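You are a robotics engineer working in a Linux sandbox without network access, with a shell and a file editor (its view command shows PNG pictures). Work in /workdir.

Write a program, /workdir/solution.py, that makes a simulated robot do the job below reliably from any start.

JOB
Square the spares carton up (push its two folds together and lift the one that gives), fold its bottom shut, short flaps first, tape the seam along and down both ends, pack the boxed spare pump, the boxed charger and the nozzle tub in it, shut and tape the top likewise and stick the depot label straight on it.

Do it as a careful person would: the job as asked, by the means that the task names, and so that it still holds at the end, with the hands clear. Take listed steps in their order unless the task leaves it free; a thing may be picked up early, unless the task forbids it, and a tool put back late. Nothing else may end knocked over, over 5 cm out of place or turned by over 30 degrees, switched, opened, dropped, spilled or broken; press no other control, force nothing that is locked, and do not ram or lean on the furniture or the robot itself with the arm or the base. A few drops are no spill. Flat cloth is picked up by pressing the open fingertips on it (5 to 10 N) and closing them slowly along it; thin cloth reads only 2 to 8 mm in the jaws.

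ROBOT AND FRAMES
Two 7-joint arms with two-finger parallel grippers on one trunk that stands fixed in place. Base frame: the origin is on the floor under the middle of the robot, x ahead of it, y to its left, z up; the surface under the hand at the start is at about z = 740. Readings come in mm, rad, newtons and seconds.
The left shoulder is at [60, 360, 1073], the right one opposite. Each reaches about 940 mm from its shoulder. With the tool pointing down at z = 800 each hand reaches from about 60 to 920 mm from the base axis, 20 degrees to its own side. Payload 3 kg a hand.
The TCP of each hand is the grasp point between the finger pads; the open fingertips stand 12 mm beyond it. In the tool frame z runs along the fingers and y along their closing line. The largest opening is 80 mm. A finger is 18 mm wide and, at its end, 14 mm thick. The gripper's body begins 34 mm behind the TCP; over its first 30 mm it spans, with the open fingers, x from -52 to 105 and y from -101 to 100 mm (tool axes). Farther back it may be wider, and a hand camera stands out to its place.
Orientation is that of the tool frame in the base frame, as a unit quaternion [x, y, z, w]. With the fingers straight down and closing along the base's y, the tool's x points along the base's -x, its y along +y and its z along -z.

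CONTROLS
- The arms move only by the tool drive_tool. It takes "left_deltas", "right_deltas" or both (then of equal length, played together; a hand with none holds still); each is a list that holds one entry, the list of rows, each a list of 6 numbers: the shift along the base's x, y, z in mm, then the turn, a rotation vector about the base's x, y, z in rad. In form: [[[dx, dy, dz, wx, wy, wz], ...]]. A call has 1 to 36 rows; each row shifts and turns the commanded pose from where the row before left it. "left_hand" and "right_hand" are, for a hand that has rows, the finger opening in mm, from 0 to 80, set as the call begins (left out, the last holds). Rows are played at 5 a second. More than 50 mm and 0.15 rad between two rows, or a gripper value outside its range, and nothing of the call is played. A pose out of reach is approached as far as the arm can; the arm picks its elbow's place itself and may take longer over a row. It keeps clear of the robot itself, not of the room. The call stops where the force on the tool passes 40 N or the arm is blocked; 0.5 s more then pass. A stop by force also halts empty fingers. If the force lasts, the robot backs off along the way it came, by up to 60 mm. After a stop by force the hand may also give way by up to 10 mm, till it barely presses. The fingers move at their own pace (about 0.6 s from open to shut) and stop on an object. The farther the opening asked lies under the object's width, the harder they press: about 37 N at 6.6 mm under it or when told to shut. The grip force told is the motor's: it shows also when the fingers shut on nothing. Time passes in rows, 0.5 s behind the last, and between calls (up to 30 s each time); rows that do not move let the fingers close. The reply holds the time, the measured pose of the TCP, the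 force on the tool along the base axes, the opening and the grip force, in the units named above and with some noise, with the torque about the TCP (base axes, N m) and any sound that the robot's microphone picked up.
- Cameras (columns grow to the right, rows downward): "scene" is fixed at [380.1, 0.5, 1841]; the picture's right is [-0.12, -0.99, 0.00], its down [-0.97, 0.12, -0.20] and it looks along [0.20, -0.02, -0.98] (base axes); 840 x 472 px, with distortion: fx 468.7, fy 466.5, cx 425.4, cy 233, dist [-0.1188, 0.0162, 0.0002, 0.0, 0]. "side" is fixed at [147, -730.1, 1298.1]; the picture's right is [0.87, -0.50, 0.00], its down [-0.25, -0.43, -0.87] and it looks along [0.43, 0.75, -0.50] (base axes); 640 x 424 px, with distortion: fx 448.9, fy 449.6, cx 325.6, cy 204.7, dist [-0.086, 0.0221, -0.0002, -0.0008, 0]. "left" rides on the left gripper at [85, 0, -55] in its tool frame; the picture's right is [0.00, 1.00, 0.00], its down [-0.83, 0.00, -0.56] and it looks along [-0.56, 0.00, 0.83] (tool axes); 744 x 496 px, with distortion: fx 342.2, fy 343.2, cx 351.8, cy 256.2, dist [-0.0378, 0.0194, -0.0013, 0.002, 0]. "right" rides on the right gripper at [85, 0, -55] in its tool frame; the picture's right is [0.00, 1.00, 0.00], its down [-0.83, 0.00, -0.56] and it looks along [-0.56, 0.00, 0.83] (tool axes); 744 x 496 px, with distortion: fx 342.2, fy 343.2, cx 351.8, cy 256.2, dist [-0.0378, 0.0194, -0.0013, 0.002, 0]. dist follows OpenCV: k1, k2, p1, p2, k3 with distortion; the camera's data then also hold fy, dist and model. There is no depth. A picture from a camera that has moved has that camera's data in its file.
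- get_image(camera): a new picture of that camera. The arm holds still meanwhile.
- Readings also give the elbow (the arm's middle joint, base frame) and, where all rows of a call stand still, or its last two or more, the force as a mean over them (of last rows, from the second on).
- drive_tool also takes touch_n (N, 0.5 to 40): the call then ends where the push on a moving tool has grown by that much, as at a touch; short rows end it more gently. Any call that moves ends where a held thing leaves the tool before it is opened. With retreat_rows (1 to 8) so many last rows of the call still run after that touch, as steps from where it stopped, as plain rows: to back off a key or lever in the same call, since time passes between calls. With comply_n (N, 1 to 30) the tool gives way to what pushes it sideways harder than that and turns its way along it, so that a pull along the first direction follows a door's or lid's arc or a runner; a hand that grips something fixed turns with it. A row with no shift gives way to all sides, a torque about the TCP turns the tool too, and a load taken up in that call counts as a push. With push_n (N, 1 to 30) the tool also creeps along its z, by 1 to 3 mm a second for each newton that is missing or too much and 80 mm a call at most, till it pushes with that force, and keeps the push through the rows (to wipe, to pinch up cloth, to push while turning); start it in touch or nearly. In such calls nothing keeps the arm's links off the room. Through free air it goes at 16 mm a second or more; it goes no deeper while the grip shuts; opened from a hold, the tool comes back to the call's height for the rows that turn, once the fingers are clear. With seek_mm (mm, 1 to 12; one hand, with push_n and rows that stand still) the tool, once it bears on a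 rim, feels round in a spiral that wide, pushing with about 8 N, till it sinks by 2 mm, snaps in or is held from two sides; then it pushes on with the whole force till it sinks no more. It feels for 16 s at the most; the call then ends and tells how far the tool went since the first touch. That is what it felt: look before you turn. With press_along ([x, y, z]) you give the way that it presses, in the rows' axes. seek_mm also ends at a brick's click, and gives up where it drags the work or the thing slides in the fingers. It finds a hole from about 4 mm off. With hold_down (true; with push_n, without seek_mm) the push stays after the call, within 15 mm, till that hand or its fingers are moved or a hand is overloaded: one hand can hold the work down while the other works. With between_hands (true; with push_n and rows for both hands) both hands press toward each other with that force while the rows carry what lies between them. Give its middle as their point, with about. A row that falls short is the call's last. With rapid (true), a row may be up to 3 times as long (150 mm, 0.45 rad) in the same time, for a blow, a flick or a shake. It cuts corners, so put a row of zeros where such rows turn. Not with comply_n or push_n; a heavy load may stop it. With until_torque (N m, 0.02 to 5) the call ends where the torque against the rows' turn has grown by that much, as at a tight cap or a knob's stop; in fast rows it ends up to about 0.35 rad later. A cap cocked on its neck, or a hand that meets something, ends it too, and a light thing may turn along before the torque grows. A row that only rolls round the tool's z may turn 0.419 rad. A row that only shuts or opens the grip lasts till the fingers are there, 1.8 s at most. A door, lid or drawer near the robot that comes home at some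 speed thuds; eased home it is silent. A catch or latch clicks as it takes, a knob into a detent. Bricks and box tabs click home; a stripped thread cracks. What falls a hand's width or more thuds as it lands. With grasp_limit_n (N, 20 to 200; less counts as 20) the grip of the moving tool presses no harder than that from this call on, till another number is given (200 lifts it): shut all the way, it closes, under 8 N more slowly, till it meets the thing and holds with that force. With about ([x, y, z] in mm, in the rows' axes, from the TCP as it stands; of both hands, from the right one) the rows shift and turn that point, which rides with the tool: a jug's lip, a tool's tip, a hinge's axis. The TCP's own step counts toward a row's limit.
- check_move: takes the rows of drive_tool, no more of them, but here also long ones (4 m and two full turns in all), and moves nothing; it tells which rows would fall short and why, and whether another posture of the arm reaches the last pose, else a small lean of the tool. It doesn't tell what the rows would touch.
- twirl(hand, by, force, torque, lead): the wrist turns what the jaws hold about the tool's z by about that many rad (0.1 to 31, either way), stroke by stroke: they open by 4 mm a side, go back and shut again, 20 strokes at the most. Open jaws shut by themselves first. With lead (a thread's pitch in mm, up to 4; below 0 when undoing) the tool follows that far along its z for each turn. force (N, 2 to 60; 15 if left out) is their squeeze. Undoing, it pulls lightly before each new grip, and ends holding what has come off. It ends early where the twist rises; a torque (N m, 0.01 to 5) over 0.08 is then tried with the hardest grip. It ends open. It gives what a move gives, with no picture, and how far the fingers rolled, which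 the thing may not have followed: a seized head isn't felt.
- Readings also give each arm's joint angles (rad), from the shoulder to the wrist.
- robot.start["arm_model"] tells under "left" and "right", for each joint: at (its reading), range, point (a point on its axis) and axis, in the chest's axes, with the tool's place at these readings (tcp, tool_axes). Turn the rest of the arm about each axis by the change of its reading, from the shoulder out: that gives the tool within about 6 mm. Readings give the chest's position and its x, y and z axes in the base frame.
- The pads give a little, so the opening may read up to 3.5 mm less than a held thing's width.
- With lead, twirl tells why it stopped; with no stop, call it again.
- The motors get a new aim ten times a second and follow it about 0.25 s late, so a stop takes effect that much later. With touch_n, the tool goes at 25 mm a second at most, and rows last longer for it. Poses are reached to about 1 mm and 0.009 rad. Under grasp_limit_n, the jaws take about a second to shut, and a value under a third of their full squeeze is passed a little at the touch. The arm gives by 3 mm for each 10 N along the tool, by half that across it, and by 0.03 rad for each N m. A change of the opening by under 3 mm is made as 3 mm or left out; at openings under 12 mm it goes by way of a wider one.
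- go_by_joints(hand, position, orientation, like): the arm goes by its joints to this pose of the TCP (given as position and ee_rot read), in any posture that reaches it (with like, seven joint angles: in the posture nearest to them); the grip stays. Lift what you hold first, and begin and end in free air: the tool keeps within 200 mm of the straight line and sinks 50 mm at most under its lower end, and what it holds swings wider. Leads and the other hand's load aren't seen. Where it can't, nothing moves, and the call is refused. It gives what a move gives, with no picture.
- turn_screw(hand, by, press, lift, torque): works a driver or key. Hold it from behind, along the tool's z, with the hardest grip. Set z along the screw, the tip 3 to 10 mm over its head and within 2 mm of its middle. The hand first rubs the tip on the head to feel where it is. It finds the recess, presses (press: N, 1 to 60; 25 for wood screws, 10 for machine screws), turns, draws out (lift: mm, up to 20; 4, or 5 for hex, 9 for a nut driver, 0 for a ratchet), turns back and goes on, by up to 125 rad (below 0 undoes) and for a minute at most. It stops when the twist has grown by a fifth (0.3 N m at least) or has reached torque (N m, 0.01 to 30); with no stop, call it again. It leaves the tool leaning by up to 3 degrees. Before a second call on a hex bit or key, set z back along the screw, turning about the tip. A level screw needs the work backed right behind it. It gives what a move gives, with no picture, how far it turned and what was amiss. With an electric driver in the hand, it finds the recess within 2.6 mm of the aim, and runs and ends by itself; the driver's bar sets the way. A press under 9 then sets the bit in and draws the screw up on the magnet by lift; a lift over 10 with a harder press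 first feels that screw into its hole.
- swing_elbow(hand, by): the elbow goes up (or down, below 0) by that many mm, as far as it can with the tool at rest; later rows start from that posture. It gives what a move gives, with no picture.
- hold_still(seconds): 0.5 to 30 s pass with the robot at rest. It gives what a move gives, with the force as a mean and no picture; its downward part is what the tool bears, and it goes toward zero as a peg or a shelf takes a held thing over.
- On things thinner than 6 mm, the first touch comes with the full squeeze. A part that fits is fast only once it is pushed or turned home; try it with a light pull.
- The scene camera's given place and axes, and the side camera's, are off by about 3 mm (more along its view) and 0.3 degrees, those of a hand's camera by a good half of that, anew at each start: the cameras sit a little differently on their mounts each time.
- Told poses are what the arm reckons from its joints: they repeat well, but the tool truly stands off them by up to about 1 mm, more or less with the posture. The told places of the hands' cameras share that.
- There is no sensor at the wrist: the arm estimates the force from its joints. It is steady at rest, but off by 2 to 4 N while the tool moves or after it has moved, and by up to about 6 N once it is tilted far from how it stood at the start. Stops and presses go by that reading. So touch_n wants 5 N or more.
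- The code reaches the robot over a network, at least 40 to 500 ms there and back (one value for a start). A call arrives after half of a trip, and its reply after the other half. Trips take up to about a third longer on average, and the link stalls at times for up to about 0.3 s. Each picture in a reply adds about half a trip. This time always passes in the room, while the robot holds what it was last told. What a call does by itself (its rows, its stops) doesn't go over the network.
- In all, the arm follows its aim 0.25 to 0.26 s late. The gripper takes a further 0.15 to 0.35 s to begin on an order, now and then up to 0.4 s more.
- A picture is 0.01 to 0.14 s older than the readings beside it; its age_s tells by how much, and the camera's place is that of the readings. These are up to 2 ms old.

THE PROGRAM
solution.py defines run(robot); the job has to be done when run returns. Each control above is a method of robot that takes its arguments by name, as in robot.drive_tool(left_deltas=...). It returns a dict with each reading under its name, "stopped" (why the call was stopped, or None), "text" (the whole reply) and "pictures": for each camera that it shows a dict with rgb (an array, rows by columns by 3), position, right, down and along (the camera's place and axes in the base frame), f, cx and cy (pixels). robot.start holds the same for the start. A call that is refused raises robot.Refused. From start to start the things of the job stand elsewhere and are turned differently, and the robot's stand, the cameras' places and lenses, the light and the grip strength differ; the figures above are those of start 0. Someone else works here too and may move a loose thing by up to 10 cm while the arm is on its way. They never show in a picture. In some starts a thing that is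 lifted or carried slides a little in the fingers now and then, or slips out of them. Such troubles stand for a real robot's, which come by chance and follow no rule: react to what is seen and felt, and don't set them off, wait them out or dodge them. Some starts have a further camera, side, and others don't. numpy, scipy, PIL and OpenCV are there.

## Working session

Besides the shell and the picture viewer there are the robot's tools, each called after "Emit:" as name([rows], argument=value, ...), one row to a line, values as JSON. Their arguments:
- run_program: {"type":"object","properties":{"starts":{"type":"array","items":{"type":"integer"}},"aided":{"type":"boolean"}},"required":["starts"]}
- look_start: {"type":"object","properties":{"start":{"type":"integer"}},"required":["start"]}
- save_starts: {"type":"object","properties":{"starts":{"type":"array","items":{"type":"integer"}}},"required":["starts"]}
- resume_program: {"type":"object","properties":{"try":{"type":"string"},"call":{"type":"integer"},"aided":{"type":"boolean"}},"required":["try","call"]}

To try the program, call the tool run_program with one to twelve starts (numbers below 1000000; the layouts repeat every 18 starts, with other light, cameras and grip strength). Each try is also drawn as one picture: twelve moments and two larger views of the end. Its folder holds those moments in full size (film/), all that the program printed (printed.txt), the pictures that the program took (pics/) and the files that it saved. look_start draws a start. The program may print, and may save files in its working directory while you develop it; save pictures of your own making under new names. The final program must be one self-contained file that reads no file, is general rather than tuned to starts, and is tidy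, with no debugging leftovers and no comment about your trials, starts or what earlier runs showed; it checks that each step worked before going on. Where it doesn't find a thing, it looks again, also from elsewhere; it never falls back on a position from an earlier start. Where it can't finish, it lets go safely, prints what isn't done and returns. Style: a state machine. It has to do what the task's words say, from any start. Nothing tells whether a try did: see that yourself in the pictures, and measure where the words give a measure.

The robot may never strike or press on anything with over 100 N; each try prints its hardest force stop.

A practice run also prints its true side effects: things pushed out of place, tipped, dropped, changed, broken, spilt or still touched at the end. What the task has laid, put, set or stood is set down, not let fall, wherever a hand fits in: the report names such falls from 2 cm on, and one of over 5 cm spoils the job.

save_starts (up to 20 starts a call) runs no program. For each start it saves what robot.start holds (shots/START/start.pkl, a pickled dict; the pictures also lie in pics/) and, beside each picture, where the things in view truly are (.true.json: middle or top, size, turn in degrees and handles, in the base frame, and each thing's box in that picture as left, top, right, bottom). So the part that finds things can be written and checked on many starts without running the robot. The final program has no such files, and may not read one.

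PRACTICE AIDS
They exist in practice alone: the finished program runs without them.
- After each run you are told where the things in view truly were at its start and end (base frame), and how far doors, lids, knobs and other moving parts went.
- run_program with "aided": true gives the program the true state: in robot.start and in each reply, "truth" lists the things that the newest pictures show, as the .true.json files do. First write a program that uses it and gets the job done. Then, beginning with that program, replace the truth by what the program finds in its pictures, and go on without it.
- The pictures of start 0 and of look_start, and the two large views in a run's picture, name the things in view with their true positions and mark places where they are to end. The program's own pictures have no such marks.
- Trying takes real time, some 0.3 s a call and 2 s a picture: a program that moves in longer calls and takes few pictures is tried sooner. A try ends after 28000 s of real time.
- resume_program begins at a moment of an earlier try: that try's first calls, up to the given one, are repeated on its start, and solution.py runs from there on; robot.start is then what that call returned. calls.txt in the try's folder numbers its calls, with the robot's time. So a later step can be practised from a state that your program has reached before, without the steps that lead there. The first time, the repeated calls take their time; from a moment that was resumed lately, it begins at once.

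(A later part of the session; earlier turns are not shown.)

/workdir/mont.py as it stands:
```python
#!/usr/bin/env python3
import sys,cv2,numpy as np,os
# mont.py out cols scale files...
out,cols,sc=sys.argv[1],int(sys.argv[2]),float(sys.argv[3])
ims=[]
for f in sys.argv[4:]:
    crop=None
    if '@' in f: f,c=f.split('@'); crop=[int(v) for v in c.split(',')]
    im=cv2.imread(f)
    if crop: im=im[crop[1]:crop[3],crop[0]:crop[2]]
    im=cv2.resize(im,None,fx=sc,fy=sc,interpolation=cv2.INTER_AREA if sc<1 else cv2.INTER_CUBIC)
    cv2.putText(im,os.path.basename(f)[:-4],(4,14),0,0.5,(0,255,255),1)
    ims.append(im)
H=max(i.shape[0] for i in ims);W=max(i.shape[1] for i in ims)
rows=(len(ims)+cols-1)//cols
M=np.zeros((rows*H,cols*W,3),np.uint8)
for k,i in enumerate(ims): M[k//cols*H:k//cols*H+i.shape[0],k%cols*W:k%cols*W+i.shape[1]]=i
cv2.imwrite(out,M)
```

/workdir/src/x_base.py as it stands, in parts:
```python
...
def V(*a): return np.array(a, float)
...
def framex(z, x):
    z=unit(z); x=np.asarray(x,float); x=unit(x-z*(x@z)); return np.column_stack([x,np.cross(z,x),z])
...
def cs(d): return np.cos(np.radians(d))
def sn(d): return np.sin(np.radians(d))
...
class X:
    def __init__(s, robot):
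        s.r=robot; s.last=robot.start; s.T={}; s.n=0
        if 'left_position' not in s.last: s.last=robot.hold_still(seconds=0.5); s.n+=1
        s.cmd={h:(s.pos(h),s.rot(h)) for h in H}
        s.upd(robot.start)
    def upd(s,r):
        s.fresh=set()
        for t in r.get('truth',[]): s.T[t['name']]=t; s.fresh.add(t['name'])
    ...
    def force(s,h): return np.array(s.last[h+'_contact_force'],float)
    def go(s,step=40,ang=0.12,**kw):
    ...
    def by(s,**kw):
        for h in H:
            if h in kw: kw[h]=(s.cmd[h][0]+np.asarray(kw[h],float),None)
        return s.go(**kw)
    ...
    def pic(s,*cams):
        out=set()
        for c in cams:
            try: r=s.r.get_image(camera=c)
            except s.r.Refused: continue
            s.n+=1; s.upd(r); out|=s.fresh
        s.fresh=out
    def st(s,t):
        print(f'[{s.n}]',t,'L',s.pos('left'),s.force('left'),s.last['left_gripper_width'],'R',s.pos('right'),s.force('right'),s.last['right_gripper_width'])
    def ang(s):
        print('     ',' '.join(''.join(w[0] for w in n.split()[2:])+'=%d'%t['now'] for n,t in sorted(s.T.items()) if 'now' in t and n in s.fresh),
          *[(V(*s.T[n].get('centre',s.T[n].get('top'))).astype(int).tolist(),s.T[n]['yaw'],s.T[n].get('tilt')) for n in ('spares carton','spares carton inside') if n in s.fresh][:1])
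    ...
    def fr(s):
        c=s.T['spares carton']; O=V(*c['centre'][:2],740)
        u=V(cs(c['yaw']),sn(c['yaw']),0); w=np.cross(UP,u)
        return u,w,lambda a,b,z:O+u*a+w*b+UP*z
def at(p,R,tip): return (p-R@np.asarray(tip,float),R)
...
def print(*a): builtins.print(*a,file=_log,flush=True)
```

Emit:
run_program(starts=[7], aided=true)

```text
start 7: the program ran to its end; ended at 111 s after 89 calls; force stops 1, the hardest at 40 N; side effects: none; picture: runs/012_start7/film.png
truly, at the start (base frame, mm): spares carton middle [585.0, -116.0, 742.0], turned -102.0 degrees; boxed spare pump middle [533.0, 88.0, 763.0], turned 69.0 degrees; spares carton inside top [542.0, -106.0, 828.0], turned -102.0 degrees; boxed charger middle [553.0, 234.0, 759.0], turned 150.0 degrees; nozzle tub middle [822.0, -265.0, 759.0], turned 65.0 degrees; depot label middle [712.0, 200.0, 815.0], turned -108.0 degrees; spares carton back bottom flap middle [458.0, -262.0, 752.0], turned to 0.0 degrees (shut 90.0, open 0.0); spares carton back wall middle [549.0, -282.0, 752.0], turned to 178.0 degrees (shut 90.0, open 0.0); spares carton front bottom flap middle [493.0, -96.0, 742.0], turned to 0.0 degrees (shut 90.0, open 0.0); spares carton left bottom flap middle [505.0, -62.0, 749.0], turned to 0.0 degrees (shut 90.0, open 0.0); spares carton back top flap middle [641.0, -302.0, 752.0], turned to 0.0 degrees (shut 90.0, open 0.0); spares carton left wall middle [593.0, -81.0, 749.0], turned to 2.0 degrees (shut 90.0, open 0.0); label feeder middle [736.0, 192.0, 777.0], turned -108.0 degrees; spares carton front top flap middle [677.0, -135.0, 742.0], turned to 0.0 degrees (shut 90.0, open 0.0); spares carton left top flap middle [681.0, -100.0, 749.0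], turned to 0.0 degrees (shut 90.0, open 0.0); red tape gun middle [654.0, -548.0, 769.0], turned 16.0 degrees
truly, at the end (base frame, mm): spares carton middle [584.0, -107.0, 742.0], turned -102.0 degrees; boxed spare pump middle [533.0, 88.0, 763.0], turned 69.0 degrees; spares carton inside top [540.0, -98.0, 828.0], turned -102.0 degrees; boxed charger middle [553.0, 234.0, 759.0], turned 150.0 degrees; nozzle tub middle [822.0, -265.0, 759.0], turned 65.0 degrees; depot label middle [712.0, 200.0, 815.0], turned -108.0 degrees; spares carton right wall middle [542.0, -308.0, 745.0], turned to 2.0 degrees (shut 90.0, open 0.0); spares carton right bottom flap middle [454.0, -289.0, 745.0], turned to -0.0 degrees (shut 90.0, open 0.0); spares carton back wall middle [549.0, -273.0, 752.0], turned to 178.0 degrees (shut 90.0, open 0.0); spares carton back bottom flap middle [457.0, -254.0, 752.0], turned to -0.0 degrees (shut 90.0, open 0.0); spares carton right top flap middle [630.0, -326.0, 745.0], turned to -0.0 degrees (shut 90.0, open 0.0); spares carton back top flap middle [641.0, -292.0, 752.0], turned to -0.0 degrees (shut 90.0, open 0.0); red tape gun middle [654.0, -548.0, 769.0], turned 16.0 degrees; spares carton front bottom flap middle [492.0, -88.0, 742.0], turned to 0.0 degrees (shut 90.0, open 0.0); spares carton front top flap middle [676.0, -126.0, 742.0], turned to 0.0 degrees (shut 90.0, open 0.0); spares carton left wall middle [591.0, -73.0, 749.0], turned to 2.0 degrees (shut 90.0, open 0.0)
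truly, parts that move: spares carton back bottom flap turns from 90 (shut) to 0 (open) degrees: 0 at the start, 0 to 0 on the way, -0 at the end; spares carton back wall turns from 90 (shut) to 0 (open) degrees: 178 at the start, 174.4 to 178 on the way, 178 at the end; spares carton front bottom flap turns from 90 (shut) to 0 (open) degrees: 0 at the start, 0 to 0 on the way, 0 at the end; spares carton left bottom flap turns from 90 (shut) to 0 (open) degrees: 0 at the start, 0 to 0 on the way, 0 at the end; spares carton back top flap turns from 90 (shut) to 0 (open) degrees: 0 at the start, 0 to 0 on the way, -0 at the end; spares carton left wall turns from 90 (shut) to 0 (open) degrees: 2 at the start, 2 to 5.6 on the way, 2 at the end; spares carton front top flap turns from 90 (shut) to 0 (open) degrees: 0 at the start, 0 to 0 on the way, 0 at the end; spares carton left top flap turns from 90 (shut) to 0 (open) degrees: 0 at the start, 0 to 0 on the way, 0 at the end
```

```bash
cd /workdir; R=$(ls -d runs/* | tail -1); cat $R/log.txt | sed 's/[a-z][bt]f=[-0-9]* //g' | cut -c1-160;  ./mont.py tmp/a.png 2 2 $(for f in $(ls $R/pics/*right.png | tail -4); do echo $f@150,80,550,340; done)
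```

```text
(0, 0) 4 -23 22 5.099999999999994 408.8779082271057 753.4
      bw=174 lw=5 ([585, -115, 742], -102.0, 0)
(0, -10) 3 -21 20 4.699999999999989 409.65498858426025 753.3
      bw=175 lw=4 ([584, -113, 742], -102.0, 0)
(0, -25) 3 -21 18 4.599999999999994 412.7299602138324 753.3
      bw=175 lw=4 ([583, -112, 742], -102.0, 0)
(7, 0) 3 -20 19 5.099999999999994 408.3858678108439 754.6
      bw=174 lw=5 ([584, -110, 742], -102.0, 0)
(7, -15) 2 -18 15 5.0 410.3084993043818 754.4
      bw=175 lw=5 ([584, -110, 742], -102.0, 0)
(-12, 0) 6 -31 32 5.099999999999994 409.64817116733417 755.4
      bw=174 lw=5 ([585, -108, 742], -102.0, 0)
  STOP 53 stopped in row 2 (right hand): the force on the tool passed its limit at 40 N (the readings are from after the stop); the commanded pose is now the me
  OFF 54 left 15.6 0.02 [0.48, 0.799, 0.089, 1.721, -0.414, 0.744, -0.911]
(-12, -15) 7 -33 33 4.5 411.9827365949008 755.2
      bw=175 lw=4 ([586, -107, 742], -102.0, 0)
(0, 6) 6 -28 29 5.599999999999994 407.72073301121986 754.5
      bw=174 lw=5 ([585, -107, 742], -102.0, 0)
  OFF 86 right 3.5 0.0 [0.593, 0.344, -0.606, 2.545, 1.304, 0.642, -2.545]
```

View /workdir/tmp/a.png

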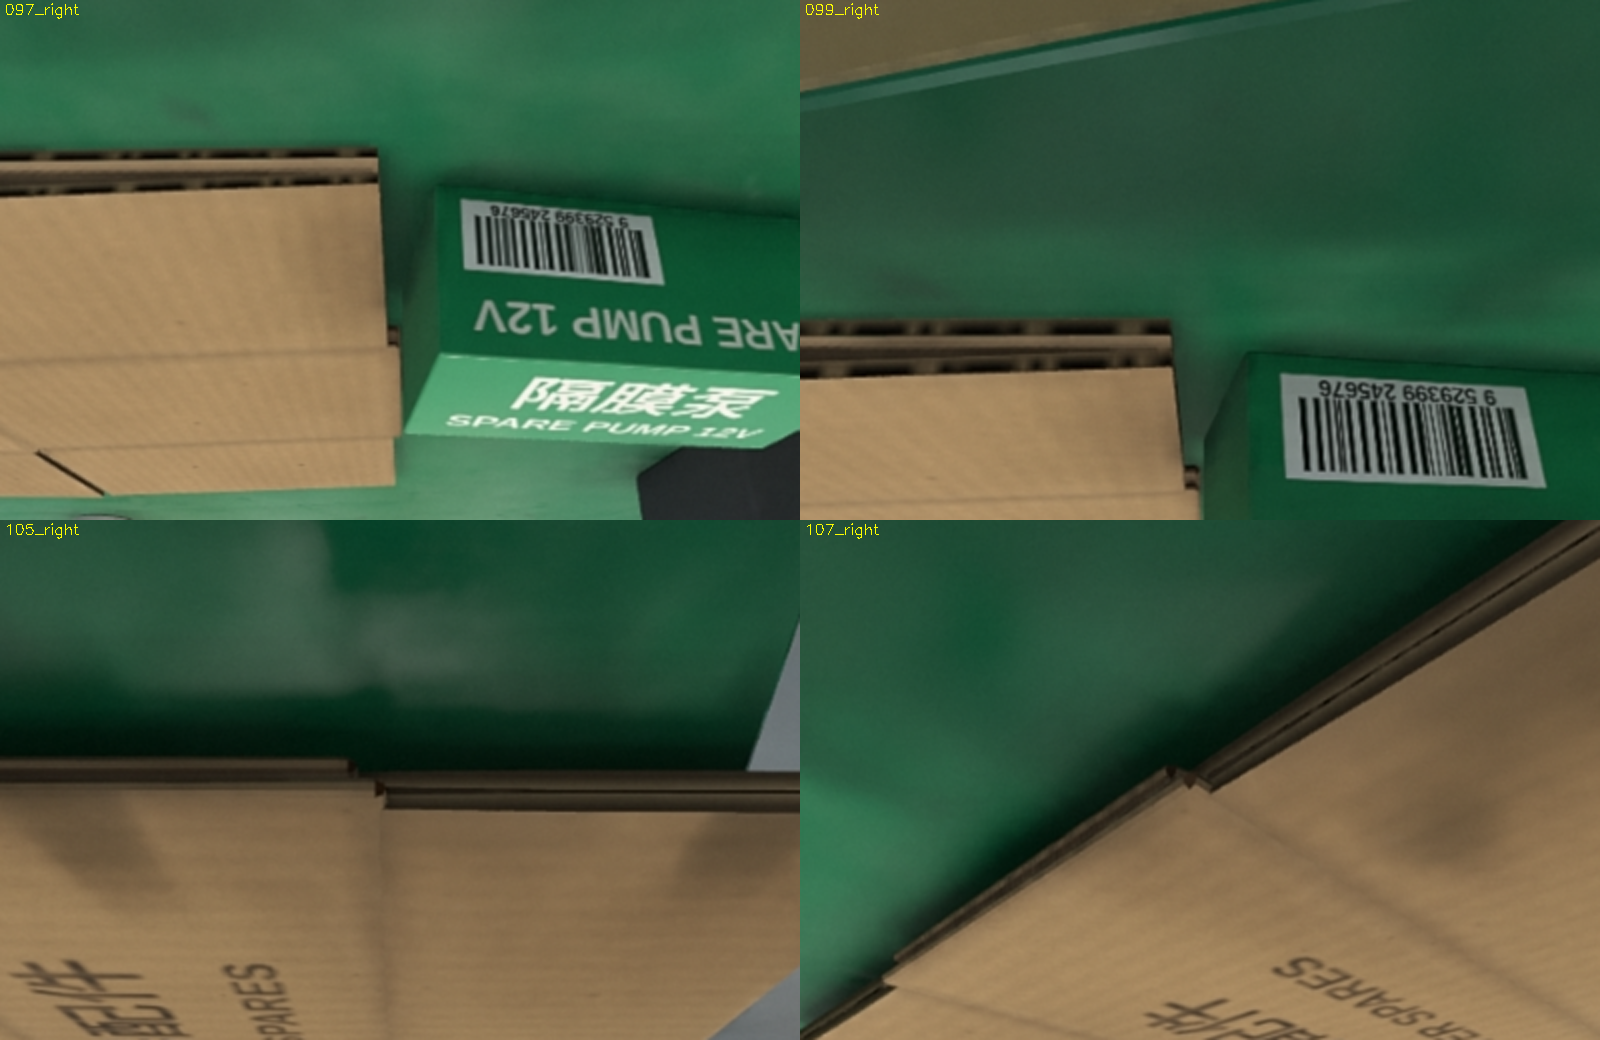

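```bash
cd /workdir; cat src/x_base.py - > solution.py <<'EOF'
def run(robot):
    x=X(robot)
    u,w,P=x.fr()
    RL=framex(-UP,-u); lr=-12; RR=framex(-UP*cs(lr)-u*sn(lr),u); t=V(-9,0,12); F=27
    x.go(right=(P(310,0,200),RR),left=(P(-140,0,200),RL),left_hand=40,right_hand=40,ang=0.08)
    x.go(left=[at(P(-128,0,20),RL,t)],right=[at(P(298,0,20),RR,t)],step=30)
    x.go(left=[at(P(-128,0,2),RL,t),at(P(-121+F*0.45,0,2),RL,t)],right=[at(P(298,0,3),RR,t),at(P(292-F*0.45,0,3),RR,t),at(P(292-F*0.45,0,13),RR,t)],step=4)
    x.st('push'); x.pic('side'); x.ang()
    def stop(t): return P(min(-129,-120-3.5/sn(t)+52*cs(t)/sn(t)-52),0,14)
    def arc0(a): return at(P(120+170*cs(a)+3*sn(a)-4,0,170*sn(a)-3),RR,t)
    x.go(right=[arc0(a) for a in (15,25,35,45,55,62)],left=[(stop(a),None) for a in (15,25,35,45,55,62)],step=10); x.st(62); x.ang()
    x.go(right=[arc0(a) for a in (55,45,35,25,12)],left=[(stop(a),None) for a in (55,45,35,25,12)],step=15); x.st(12); x.ang()
    x.by(right=u*15); x.ang()
    u,w,P=x.fr()
    def RR(l): return framex(-UP*cs(l)-u*sn(l),-w)
    tip=V(0,-40,12)
    def arc(t,dz=0,l=15,du=0):
        return at(P(120+170*cs(t)+2-20*sn(l)+du,0,7+170*sn(t)-80*sn(l)+dz),RR(l),tip)
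    x.by(right=UP*60)
    x.go(right=arc(12,60,du=15),right_hand=80,ang=0.08)
    x.go(right=[arc(12,6,du=15),arc(12,6,du=-6)],step=10); x.st('regrip'); x.ang()
    x.go(right=[arc(a,6,du=-4) for a in (20,30,40,50,60)],left=[(stop(a),None) for a in (20,30,40,50,60)],step=10); x.st(60); x.ang()
    for t in (70,80,90):
        x.go(right=arc(t,3 if t<75 else 0),left=(stop(t),None),step=8); x.st(t); x.ang()
    for k in range(8):
        if x.force('right')[2]>8: break
        x.by(right=-UP*2); x.st('press'); x.ang()
    x.go(left=[(P(-190,0,60),None),(P(-220,0,120),None),(P(-330,0,250),None)]); x.st('free'); x.pic('side','scene'); x.ang()
    for n,t in x.T.items():
        if 'carton' in n and n in x.fresh and 'pivot' in t: print(n,t['centre'],t['pivot'])
EOF
```

```text
(no output)
```

Emit:
run_program(starts=[16], aided=true)

```text
start 16: the program ran to its end; ended at 49 s after 22 calls; force stops 0; side effects: sc carton right is still touched; sc carton back is still touched; picture: runs/013_start16/film.png
truly, at the start (base frame, mm): spares carton middle [610.0, -107.0, 742.0], turned -84.0 degrees; boxed spare pump middle [620.0, 175.0, 763.0], turned -1.0 degrees; spares carton inside top [566.0, -111.0, 828.0], turned -84.0 degrees; boxed charger middle [563.0, 286.0, 759.0], turned -125.0 degrees; nozzle tub middle [803.0, -146.0, 759.0], turned 87.0 degrees; depot label middle [767.0, 147.0, 815.0], turned -79.0 degrees; spares carton front bottom flap middle [517.0, -116.0, 742.0], turned to 0.0 degrees (shut 90.0, open 0.0); spares carton left bottom flap middle [517.0, -81.0, 749.0], turned to 0.0 degrees (shut 90.0, open 0.0); spares carton back bottom flap middle [533.0, -285.0, 752.0], turned to 0.0 degrees (shut 90.0, open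 0.0); spares carton left wall middle [606.0, -72.0, 749.0], turned to 2.0 degrees (shut 90.0, open 0.0); spares carton back wall middle [627.0, -276.0, 752.0], turned to 178.0 degrees (shut 90.0, open 0.0); spares carton right bottom flap middle [541.0, -319.0, 745.0], turned to -0.0 degrees (shut 90.0, open 0.0); spares carton right wall middle [630.0, -311.0, 745.0], turned to 2.0 degrees (shut 90.0, open 0.0); label feeder middle [793.0, 152.0, 777.0], turned -79.0 degrees; spares carton left top flap middle [696.0, -63.0, 749.0], turned to 0.0 degrees (shut 90.0, open 0.0); spares carton front top flap middle [703.0, -97.0, 742.0], turned to 0.0 degrees (shut 90.0, open 0.0)
truly, at the end (base frame, mm): spares carton middle [610.0, -102.0, 742.0], turned -84.0 degrees; boxed spare pump middle [620.0, 175.0, 763.0], turned -1.0 degrees; boxed charger middle [563.0, 286.0, 759.0], turned -125.0 degrees; nozzle tub middle [803.0, -146.0, 759.0], turned 87.0 degrees; depot label middle [767.0, 147.0, 815.0], turned -79.0 degrees; spares carton back wall middle [609.0, -100.0, 915.0], turned to 89.3 degrees (shut 90.0, open 0.0); spares carton right wall middle [622.0, -222.0, 829.0], turned to 90.7 degrees (shut 90.0, open 0.0); spares carton back top flap middle [703.0, -90.0, 915.0], turned to 0.0 degrees (shut 90.0, open 0.0); spares carton back bottom flap middle [516.0, -110.0, 915.0], turned to 0.0 degrees (shut 90.0, open 0.0); spares carton right top flap middle [712.0, -213.0, 829.0], turned to -0.0 degrees (shut 90.0, open 0.0); spares carton right bottom flap middle [533.0, -232.0, 829.0], turned to -0.0 degrees (shut 90.0, open 0.0); spares carton front top flap middle [703.0, -93.0, 742.0], turned to 0.0 degrees (shut 90.0, open 0.0); spares carton front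 bottom flap middle [516.0, -112.0, 742.0], turned to 0.0 degrees (shut 90.0, open 0.0); spares carton left wall middle [597.0, 20.0, 829.0], turned to 90.7 degrees (shut 90.0, open 0.0); spares carton left top flap middle [686.0, 29.0, 829.0], turned to 0.0 degrees (shut 90.0, open 0.0); spares carton left bottom flap middle [507.0, 10.0, 829.0], turned to 0.0 degrees (shut 90.0, open 0.0)
truly, parts that move: spares carton front bottom flap turns from 90 (shut) to 0 (open) degrees: 0 at the start, 0 to 0 on the way, 0 at the end; spares carton left bottom flap turns from 90 (shut) to 0 (open) degrees: 0 at the start, 0 to 0 on the way, 0 at the end; spares carton back bottom flap turns from 90 (shut) to 0 (open) degrees: 0 at the start, 0 to 0 on the way, 0 at the end; spares carton left wall turns from 90 (shut) to 0 (open) degrees: 2 at the start, 2 to 90.7 on the way, 90.7 at the end; spares carton back wall turns from 90 (shut) to 0 (open) degrees: 178 at the start, 89.3 to 178 on the way, 89.3 at the end; spares carton right bottom flap turns from 90 (shut) to 0 (open) degrees: -0 at the start, -0 to -0 on the way, -0 at the end; spares carton right wall turns from 90 (shut) to 0 (open) degrees: 2 at the start, 2 to 90.7 on the way, 90.7 at the end; spares carton left top flap turns from 90 (shut) to 0 (open) degrees: 0 at the start, 0 to 0 on the way, 0 at the end
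```

```bash
cd /workdir; R=$(ls -d runs/* | tail -1); cat $R/log.txt | sed 's/[a-z][bt]f=0 //g' | cut -c1-160;  ./mont.py tmp/a.png 2 1 $(ls $R/pics/*side.png | tail -1) $(ls $R/pics/*scene.png | tail -1)
```

```text
[3] push L [597.6  20.1 753.7] [-5.5 21.1  4.6] 40.8 R [ 640.7 -401.8  767.5] [  2.3 -20.8  -1.5] 40.0
      bw=174 lw=5 rw=5 ([611, -107, 742], -84.0, 0)
[5] 62 L [594.5  40.5 756.5] [-0.7  0.9  2.3] 40.0 R [ 631.6 -313.8  901.3] [ 0.  -5.4 -1.3] 40.0
      bw=121 lw=58 rw=58 ([609, -99, 743], -84.0, 1)
[6] 12 L [596.2  22.5 754.7] [-0.5  4.  -0.2] 40.0 R [ 641.4 -397.1  786.8] [-1.1 -4.6  1.2] 40.0
      bw=167 lw=12 rw=12 ([610, -105, 742], -84.0, 0)
      bw=167 lw=12 rw=12 ([610, -107, 742], -84.0, 0)
[10] regrip L [596.2  23.7 753.7] [-0.6  4.4 -0.2] 40.0 R [ 636.8 -351.   791.7] [ 2.4 -7.6  0. ] 80.0
      bw=167 lw=12 rw=12 ([610, -104, 742], -84.0, 0)
[11] 60 L [595.1  37.7 756.7] [-0.5  1.9  3.9] 40.0 R [ 628.1 -269.4  903.3] [-0.5 -3.4  0.5] 80.0
      bw=122 lw=58 rw=58 ([609, -102, 745], -84.0, 2)
[12] 70 L [593.2  49.6 755.9] [0.1 1.3 2.6] 40.0 R [ 626.1 -246.4  913.1] [-1.8 -4.3 -0.5] 80.0
      bw=112 lw=67 rw=67 ([609, -102, 744], -84.0, 1)
[13] 80 L [592.5  59.8 756. ] [0.2 4.2 3.6] 40.0 R [ 622.9 -218.6  917.5] [-0.5 -3.9 -0.9] 80.0
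      bw=101 lw=78 rw=78 ([609, -102, 742], -84.0, 0)
[14] 90 L [591.4  70.4 756. ] [-2.7  6.2  4.1] 40.0 R [ 619.7 -189.5  920.3] [-1.6 -6.3 -1.6] 80.0
      bw=90 lw=89 rw=89 ([609, -102, 742], -84.0, 0)
[15] press L [591.4  70.6 755.9] [-2.5  6.7  3.3] 40.0 R [ 619.8 -189.1  919.2] [-2.2 -5.6 -0.2] 80.0
      bw=90 lw=90 rw=90 ([609, -102, 742], -84.0, 0)
[16] press L [591.4  70.7 755.8] [-2.7  6.9  3.9] 40.0 R [ 619.9 -188.8  917.9] [-2.3 -5.8  0.9] 80.0
      bw=89 lw=90 rw=90 ([609, -102, 742], -84.0, 0)
[17] press L [591.4  70.7 755.8] [-2.3  6.3  3.3] 40.0 R [ 620.  -189.   917.7] [-4.  -4.7  4.6] 80.0
      bw=90 lw=90 rw=90 ([609, -102, 742], -84.0, 0)
[18] press L [591.4  70.7 755.8] [-2.3  6.5  3.5] 40.0 R [ 620.1 -189.   917.4] [-2.9 -5.   7.6] 80.0
      bw=89 lw=90 rw=90 ([609, -102, 742], -84.0, 0)
[19] press L [591.4  70.7 755.8] [-2.2  6.7  3.3] 40.0 R [ 619.9 -188.7  917.1] [-4.7 -5.5 11.5] 80.0
      bw=89 lw=90 rw=90 ([610, -103, 742], -84.0, 0)
[20] free L [575.5 220.7 989.2] [ 0.2 -0.9 -1.1] 40.0 R [ 620.  -187.3  917. ] [-3.6 -2.4 11.1] 80.1
      bw=89 lw=90 rw=90 ([610, -102, 742], -84.0, 0)
spares carton front bottom flap [516.0, -112.0, 742.0] [559.0, -108.0, 742.0]
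spares carton back bottom flap [516.0, -110.0, 915.0] [559.0, -105.0, 915.0]
spares carton left wall [597.0, 20.0, 829.0] [597.0, 19.0, 914.0]
spares carton back wall [609.0, -100.0, 915.0] [622.0, -219.0, 913.0]
spares carton right bottom flap [533.0, -232.0, 829.0] [576.0, -227.0, 829.0]
spares carton right wall [622.0, -222.0, 829.0] [622.0, -222.0, 743.0]
spares carton left top flap [686.0, 29.0, 829.0] [643.0, 25.0, 829.0]
spares carton front top flap [703.0, -93.0, 742.0] [660.0, -97.0, 742.0]
spares carton back top flap [703.0, -90.0, 915.0] [660.0, -95.0, 915.0]
spares carton right top flap [712.0, -213.0, 829.0] [669.0, -218.0, 829.0]
```

View /workdir/tmp/a.png

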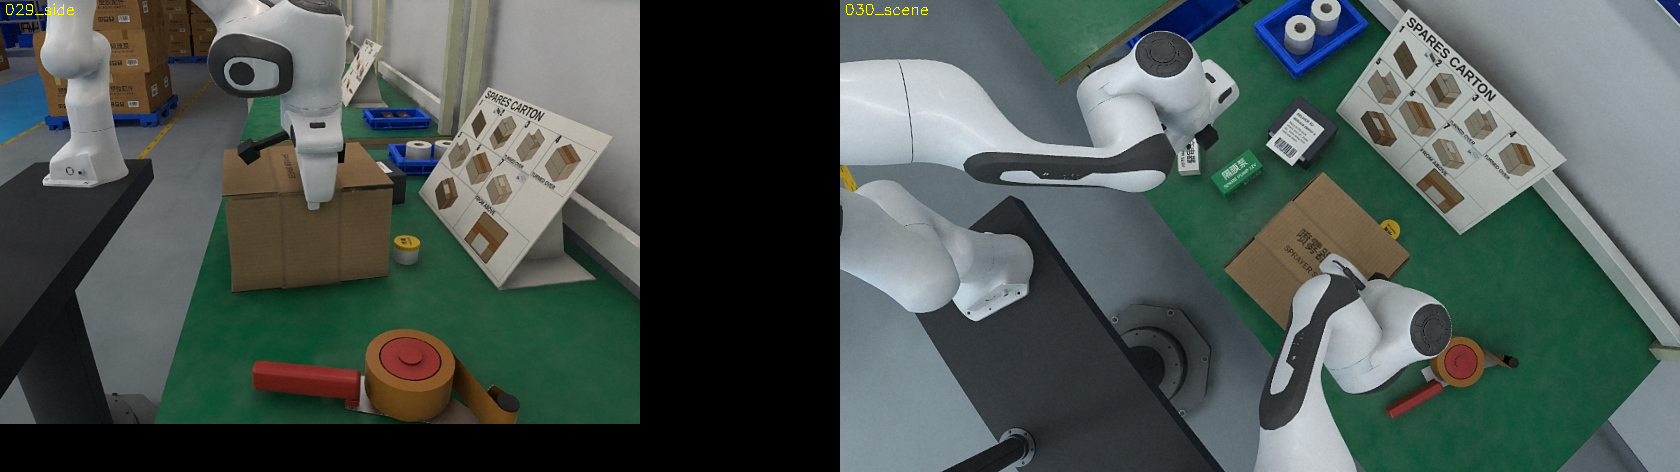

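```bash
cd /workdir; cat src/x_base.py - > solution.py <<'EOF'
def run(robot):
    x=X(robot); x.pic('side')
    u,w,P=x.fr()
    def th():
        return [t['now'] if 'back' not in n else 180-t['now'] for n,t in x.T.items() if 'wall' in n and n in x.fresh][0]
    def stop(t): return P(min(-129,-120-3.5/sn(t)+52*cs(t)/sn(t)-52),0,16)
    def RR(l): return framex(-UP*cs(l)-u*sn(l),-w)
    tip=V(0,-40,12)
    def arc(t,dz=0,l=15,du=0):
        return at(P(120+170*cs(t)+2-20*sn(l)+du,0,7+170*sn(t)-80*sn(l)+dz),RR(l),tip)
    def relax(a0):
        nonlocal u,w,P
        x.go(right=[arc(a,-4) for a in range(a0,79,-5)]+[arc(a,5) for a in range(75,55,-5)],step=15); x.ang()
        x.by(right=u*70+UP*30,step=15); x.ang()
        x.pic('side'); print('rest',th()); r=robot.hold_still(seconds=15); x.upd(r); print('rest',th())
    def square():
        nonlocal u,w,P
        u,w,P=x.fr(); a=th()
        x.go(left=(stop(a)-u*8+UP*150,None),right=arc(a,60,du=15))
        x.go(left=(stop(a)-u*8,None),right=arc(a,6,du=15),step=20)
        O=V(610,-107,740); P=lambda a,b,z:O+u*a+w*b+UP*z
        A=np.linspace(a,90,8)
        x.go(right=[arc(t,4,du=-2) for t in A],left=[(stop(t),None) for t in A],step=10)
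        x.go(right=arc(90,-7,du=-2),step=5); x.st('sq'); x.ang()
        x.go(left=[(P(-190,0,60),None),(P(-220,0,120),None),(P(-380,0,300),None)]); x.ang()
        u,w,P=x.fr()
    x.cmd['right']=arc(90,-10)
    relax(90)
    square()
    for k in range(3):
        r=robot.hold_still(seconds=30); print(r['right_contact_force'])
    relax(90)
    square()
    for a in (100,110,120,130,140):
        x.go(right=[arc(a-5,-6),arc(a,-6)],step=10); x.st(a); x.ang()
    relax(140)
EOF
```

```text
(no output)
```

Emit:
resume_program(try="013_start16", call=20, aided=true)

```text
start 16: the program ran to its end; ended at 249 s after 31 calls; force stops 1, the hardest at 46 N; side effects: none; picture: runs/014_start16/film.png
truly, at the start (base frame, mm): spares carton middle [610.0, -107.0, 742.0], turned -84.0 degrees; boxed spare pump middle [620.0, 175.0, 763.0], turned -1.0 degrees; spares carton inside top [566.0, -111.0, 828.0], turned -84.0 degrees; boxed charger middle [563.0, 286.0, 759.0], turned -125.0 degrees; nozzle tub middle [803.0, -146.0, 759.0], turned 87.0 degrees; depot label middle [767.0, 147.0, 815.0], turned -79.0 degrees; spares carton front bottom flap middle [517.0, -116.0, 742.0], turned to 0.0 degrees (shut 90.0, open 0.0); spares carton left bottom flap middle [517.0, -81.0, 749.0], turned to 0.0 degrees (shut 90.0, open 0.0); spares carton back bottom flap middle [533.0, -285.0, 752.0], turned to 0.0 degrees (shut 90.0, open 0.0); spares carton left wall middle [606.0, -72.0, 749.0], turned to 2.0 degrees (shut 90.0, open 0.0); spares carton back wall middle [627.0, -276.0, 752.0], turned to 178.0 degrees (shut 90.0, open 0.0); spares carton right bottom flap middle [541.0, -319.0, 745.0], turned to -0.0 degrees (shut 90.0,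 open 0.0); spares carton right wall middle [630.0, -311.0, 745.0], turned to 2.0 degrees (shut 90.0, open 0.0); label feeder middle [793.0, 152.0, 777.0], turned -79.0 degrees; spares carton left top flap middle [696.0, -63.0, 749.0], turned to 0.0 degrees (shut 90.0, open 0.0); spares carton front top flap middle [703.0, -97.0, 742.0], turned to 0.0 degrees (shut 90.0, open 0.0)
truly, at the end (base frame, mm): spares carton middle [611.0, -90.0, 742.0], turned -87.0 degrees; boxed spare pump middle [620.0, 175.0, 763.0], turned -1.0 degrees; boxed charger middle [563.0, 286.0, 759.0], turned -125.0 degrees; nozzle tub middle [803.0, -146.0, 759.0], turned 87.0 degrees; depot label middle [767.0, 147.0, 815.0], turned -79.0 degrees; spares carton right wall middle [620.0, -249.0, 819.0], turned to 64.0 degrees (shut 90.0, open 0.0); spares carton right top flap middle [710.0, -243.0, 819.0], turned to -0.0 degrees (shut 90.0, open 0.0); spares carton right bottom flap middle [530.0, -254.0, 819.0], turned to -0.0 degrees (shut 90.0, open 0.0); spares carton back wall middle [615.0, -164.0, 898.0], turned to 116.0 degrees (shut 90.0, open 0.0); spares carton back top flap middle [709.0, -159.0, 899.0], turned to -1.1 degrees (shut 90.0, open 0.0); spares carton back bottom flap middle [522.0, -170.0, 898.0], turned to 0.0 degrees (shut 90.0, open 0.0); red tape gun middle [691.0, -466.0, 769.0], turned -12.0 degrees; spares carton front top flap middle [704.0, -84.0, 743.0], turned to 1.1 degrees (shut 90.0, open 0.0); spares carton front bottom flap middle [517.0, -96.0, 743.0], turned to 1.0 degrees (shut 90.0, open 0.0); spares carton left wall middle [606.0, -6.0, 821.0], turned to 64.0 degrees (shut 90.0, open 0.0); spares carton left bottom flap middle [516.0,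 -11.0, 821.0], turned to 0.0 degrees (shut 90.0, open 0.0)
truly, parts that move: spares carton front bottom flap turns from 90 (shut) to 0 (open) degrees: 0 at the start, 0 to 1 on the way, 1 at the end; spares carton left bottom flap turns from 90 (shut) to 0 (open) degrees: 0 at the start, 0 to 0 on the way, 0 at the end; spares carton back bottom flap turns from 90 (shut) to 0 (open) degrees: 0 at the start, 0 to 0 on the way, 0 at the end; spares carton left wall turns from 90 (shut) to 0 (open) degrees: 2 at the start, 2 to 135 on the way, 64 at the end; spares carton back wall turns from 90 (shut) to 0 (open) degrees: 178 at the start, 45 to 178 on the way, 116 at the end; spares carton right bottom flap turns from 90 (shut) to 0 (open) degrees: -0 at the start, -0 to -0 on the way, -0 at the end; spares carton right wall turns from 90 (shut) to 0 (open) degrees: 2 at the start, 2 to 135 on the way, 64 at the end; spares carton left top flap turns from 90 (shut) to 0 (open) degrees: 0 at the start, 0 to 7.3 on the way, 7.3 at the end
```

```bash
cd /workdir; R=$(ls -d runs/* | tail -1); cat $R/log.txt | sed 's/[a-z][bt]f=0 //g' | cut -c1-160
```

```text
  OFF 2 right 5.4 0.0 [0.12, 0.323, -0.019, 2.112, 0.405, 0.75, -0.305]
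      bw=120 lw=59 rw=59 ([609, -102, 742], -84.0, 0)
      bw=145 rw=34 ([609, -102, 742], -84.0, 0)
rest 34.30000000000001
rest 34.30000000000001
[8] sq L [590.8  70.6 756.8] [0.6 5.1 0.2] 40.0 R [ 619.1 -186.3  917.3] [-1.4 -4.5 10.4] 80.0
      bw=87 lw=92 rw=92 ([610, -105, 742], -84.0, 0)
      bw=87 lw=92 rw=92 ([610, -105, 742], -84.0, 0)
[-0.6, -0.8, 9.9]
[-0.7, -0.7, 10.2]
[-0.8, -0.6, 9.9]
      bw=119 lw=60 rw=60 ([610, -104, 742], -84.0, 0)
      bw=143 lw=36 rw=36 ([610, -104, 742], -84.0, 0)
rest 36.599999999999994
rest 36.599999999999994
[16] sq L [590.2  70.  756.3] [-0.2  4.4  0.7] 40.0 R [ 619.  -186.8  917.4] [-2.  -4.8 10.5] 80.0
      bw=87 lw=92 rw=92 ([611, -106, 742], -84.0, 0)
      bw=87 lw=93 rw=93 ([611, -106, 742], -84.0, 0)
[18] 100 L [ 569.3  270.3 1039.6] [-0.8 -0.4 -0.8] 40.0 R [ 616.2 -156.3  912.4] [-2.6 -0.9  4.6] 80.0
      bw=76 lw=104 rw=104 ([611, -106, 742], -84.0, 0)
[19] 110 L [ 569.4  270.3 1039.5] [-0.9 -0.4 -0.9] 40.0 R [ 613.1 -129.3  902. ] [-1.6 -1.6 -1.1] 80.0
      bw=65 lw=114 rw=114 ([611, -105, 742], -84.0, 0)
[20] 120 L [ 569.4  270.1 1039.6] [-0.8 -0.8 -0.9] 40.0 R [ 610.  -102.7  889.8] [-1.4  0.9 -1.5] 80.0
      bw=56 lw=124 rw=124 ([610, -99, 742], -84.0, 0)
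[21] 130 L [ 569.3  270.3 1039.6] [-1.1 -0.6 -0.7] 40.0 R [607.2 -79.  872.8] [-1.5 -2.9  1.3] 80.0
      btf=-2 bw=45 ltf=5 lw=134 rw=134 ([610, -97, 742], -84.0, 0)
  STOP 22 stopped in row 4 (right hand): the force on the tool passed its limit at 46 N (the readings are from after the stop); the commanded pose is now the me
[22] 140 L [ 569.4  270.3 1039.6] [-0.6 -0.8 -1.2] 40.0 R [610.8 -68.4 872.2] [-3.2 -1.5  3.6] 80.0
      btf=-3 bw=45 fbf=1 ltf=7 lw=135 rw=135 ([611, -89, 742], -86.0, 1)
      btf=-1 bw=115 fbf=1 ftf=1 lw=64 rw=64 ([611, -90, 742], -87.0, 0)
      btf=-1 bw=116 fbf=1 ftf=1 lw=64 rw=64 ([611, -90, 742], -87.0, 0)
rest 64.0
rest 64.0
```

```bash
cd /workdir; cat > dev.py <<'EOF'
import json,cv2,numpy as np
def load(p):
    p=p[:-4] if p.endswith('.png') else p
    c=json.load(open(p+'.json')); c={k:(np.array(v,float) if isinstance(v,list) else v) for k,v in c.items()}
    c['rgb']=cv2.imread(p+'.png')[:,:,::-1].copy(); return c
def proj(c,P):
    d=np.asarray(P,float)-c['position']; z=d@c['along']; x=d@c['right']/z; y=d@c['down']/z
    k1,k2,p1,p2,k3=c['dist']; r=x*x+y*y; g=1+r*(k1+r*(k2+r*k3))
    return np.stack([c['f']*(x*g+2*p1*x*y+p2*(r+2*x*x))+c['cx'],c['fy']*(y*g+p1*(r+2*y*y)+2*p2*x*y)+c['cy']],-1)
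def ortho(c,O,a,b,ra,rb,s,grid=0):
    A,B=np.meshgrid(np.arange(ra[0],ra[1],1/s),np.arange(rb[1],rb[0],-1/s))
    uv=proj(c,np.asarray(O,float)+A[...,None]*np.asarray(a,float)+B[...,None]*np.asarray(b,float)).astype(np.float32)
    im=cv2.remap(c['rgb'][:,:,::-1].copy(),uv[...,0],uv[...,1],cv2.INTER_CUBIC)
    if grid:
        ov=im.copy()
        for g in range(int(np.ceil(ra[0]/grid))*grid,ra[1],grid):
            x=int((g-ra[0])*s); cv2.line(ov,(x,0),(x,im.shape[0]),(255,255,255),1); cv2.putText(im,str(g),(x+1,10),0,0.35,(0,255,255))
        for g in range(int(np.ceil(rb[0]/grid))*grid,rb[1],grid):
            y=int((rb[1]-g)*s); cv2.line(ov,(0,y),(im.shape[1],y),(255,255,255),1); cv2.putText(im,str(g),(0,y-1),0,0.35,(0,255,255))
        im=cv2.addWeighted(im,0.8,ov,0.2,0)
    return im
EOF
python3 - <<'EOF'
from dev import *
a=np.radians(3);X=[np.cos(a),np.sin(a),0];Y=[-np.sin(a),np.cos(a),0]
P='runs/003_start0/pics/'
i1=ortho(load(P+'004_right'),[604,-450,783],X,Y,(-170,170),(-80,80),4,20)
i2=np.hstack([ortho(load(P+n+'_right'),[604,-450,794],X,Y,(85,170),(-75,10),5.33,10) for n in('004','009','014')])
i2=cv2.resize(i2,(i1.shape[1],i2.shape[0]))
im=np.vstack([i1,i2]); cv2.imwrite('tmp/a.png',(255*(im/255)**0.65).astype(np.uint8))
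EOF
```

```text
(no output)
```

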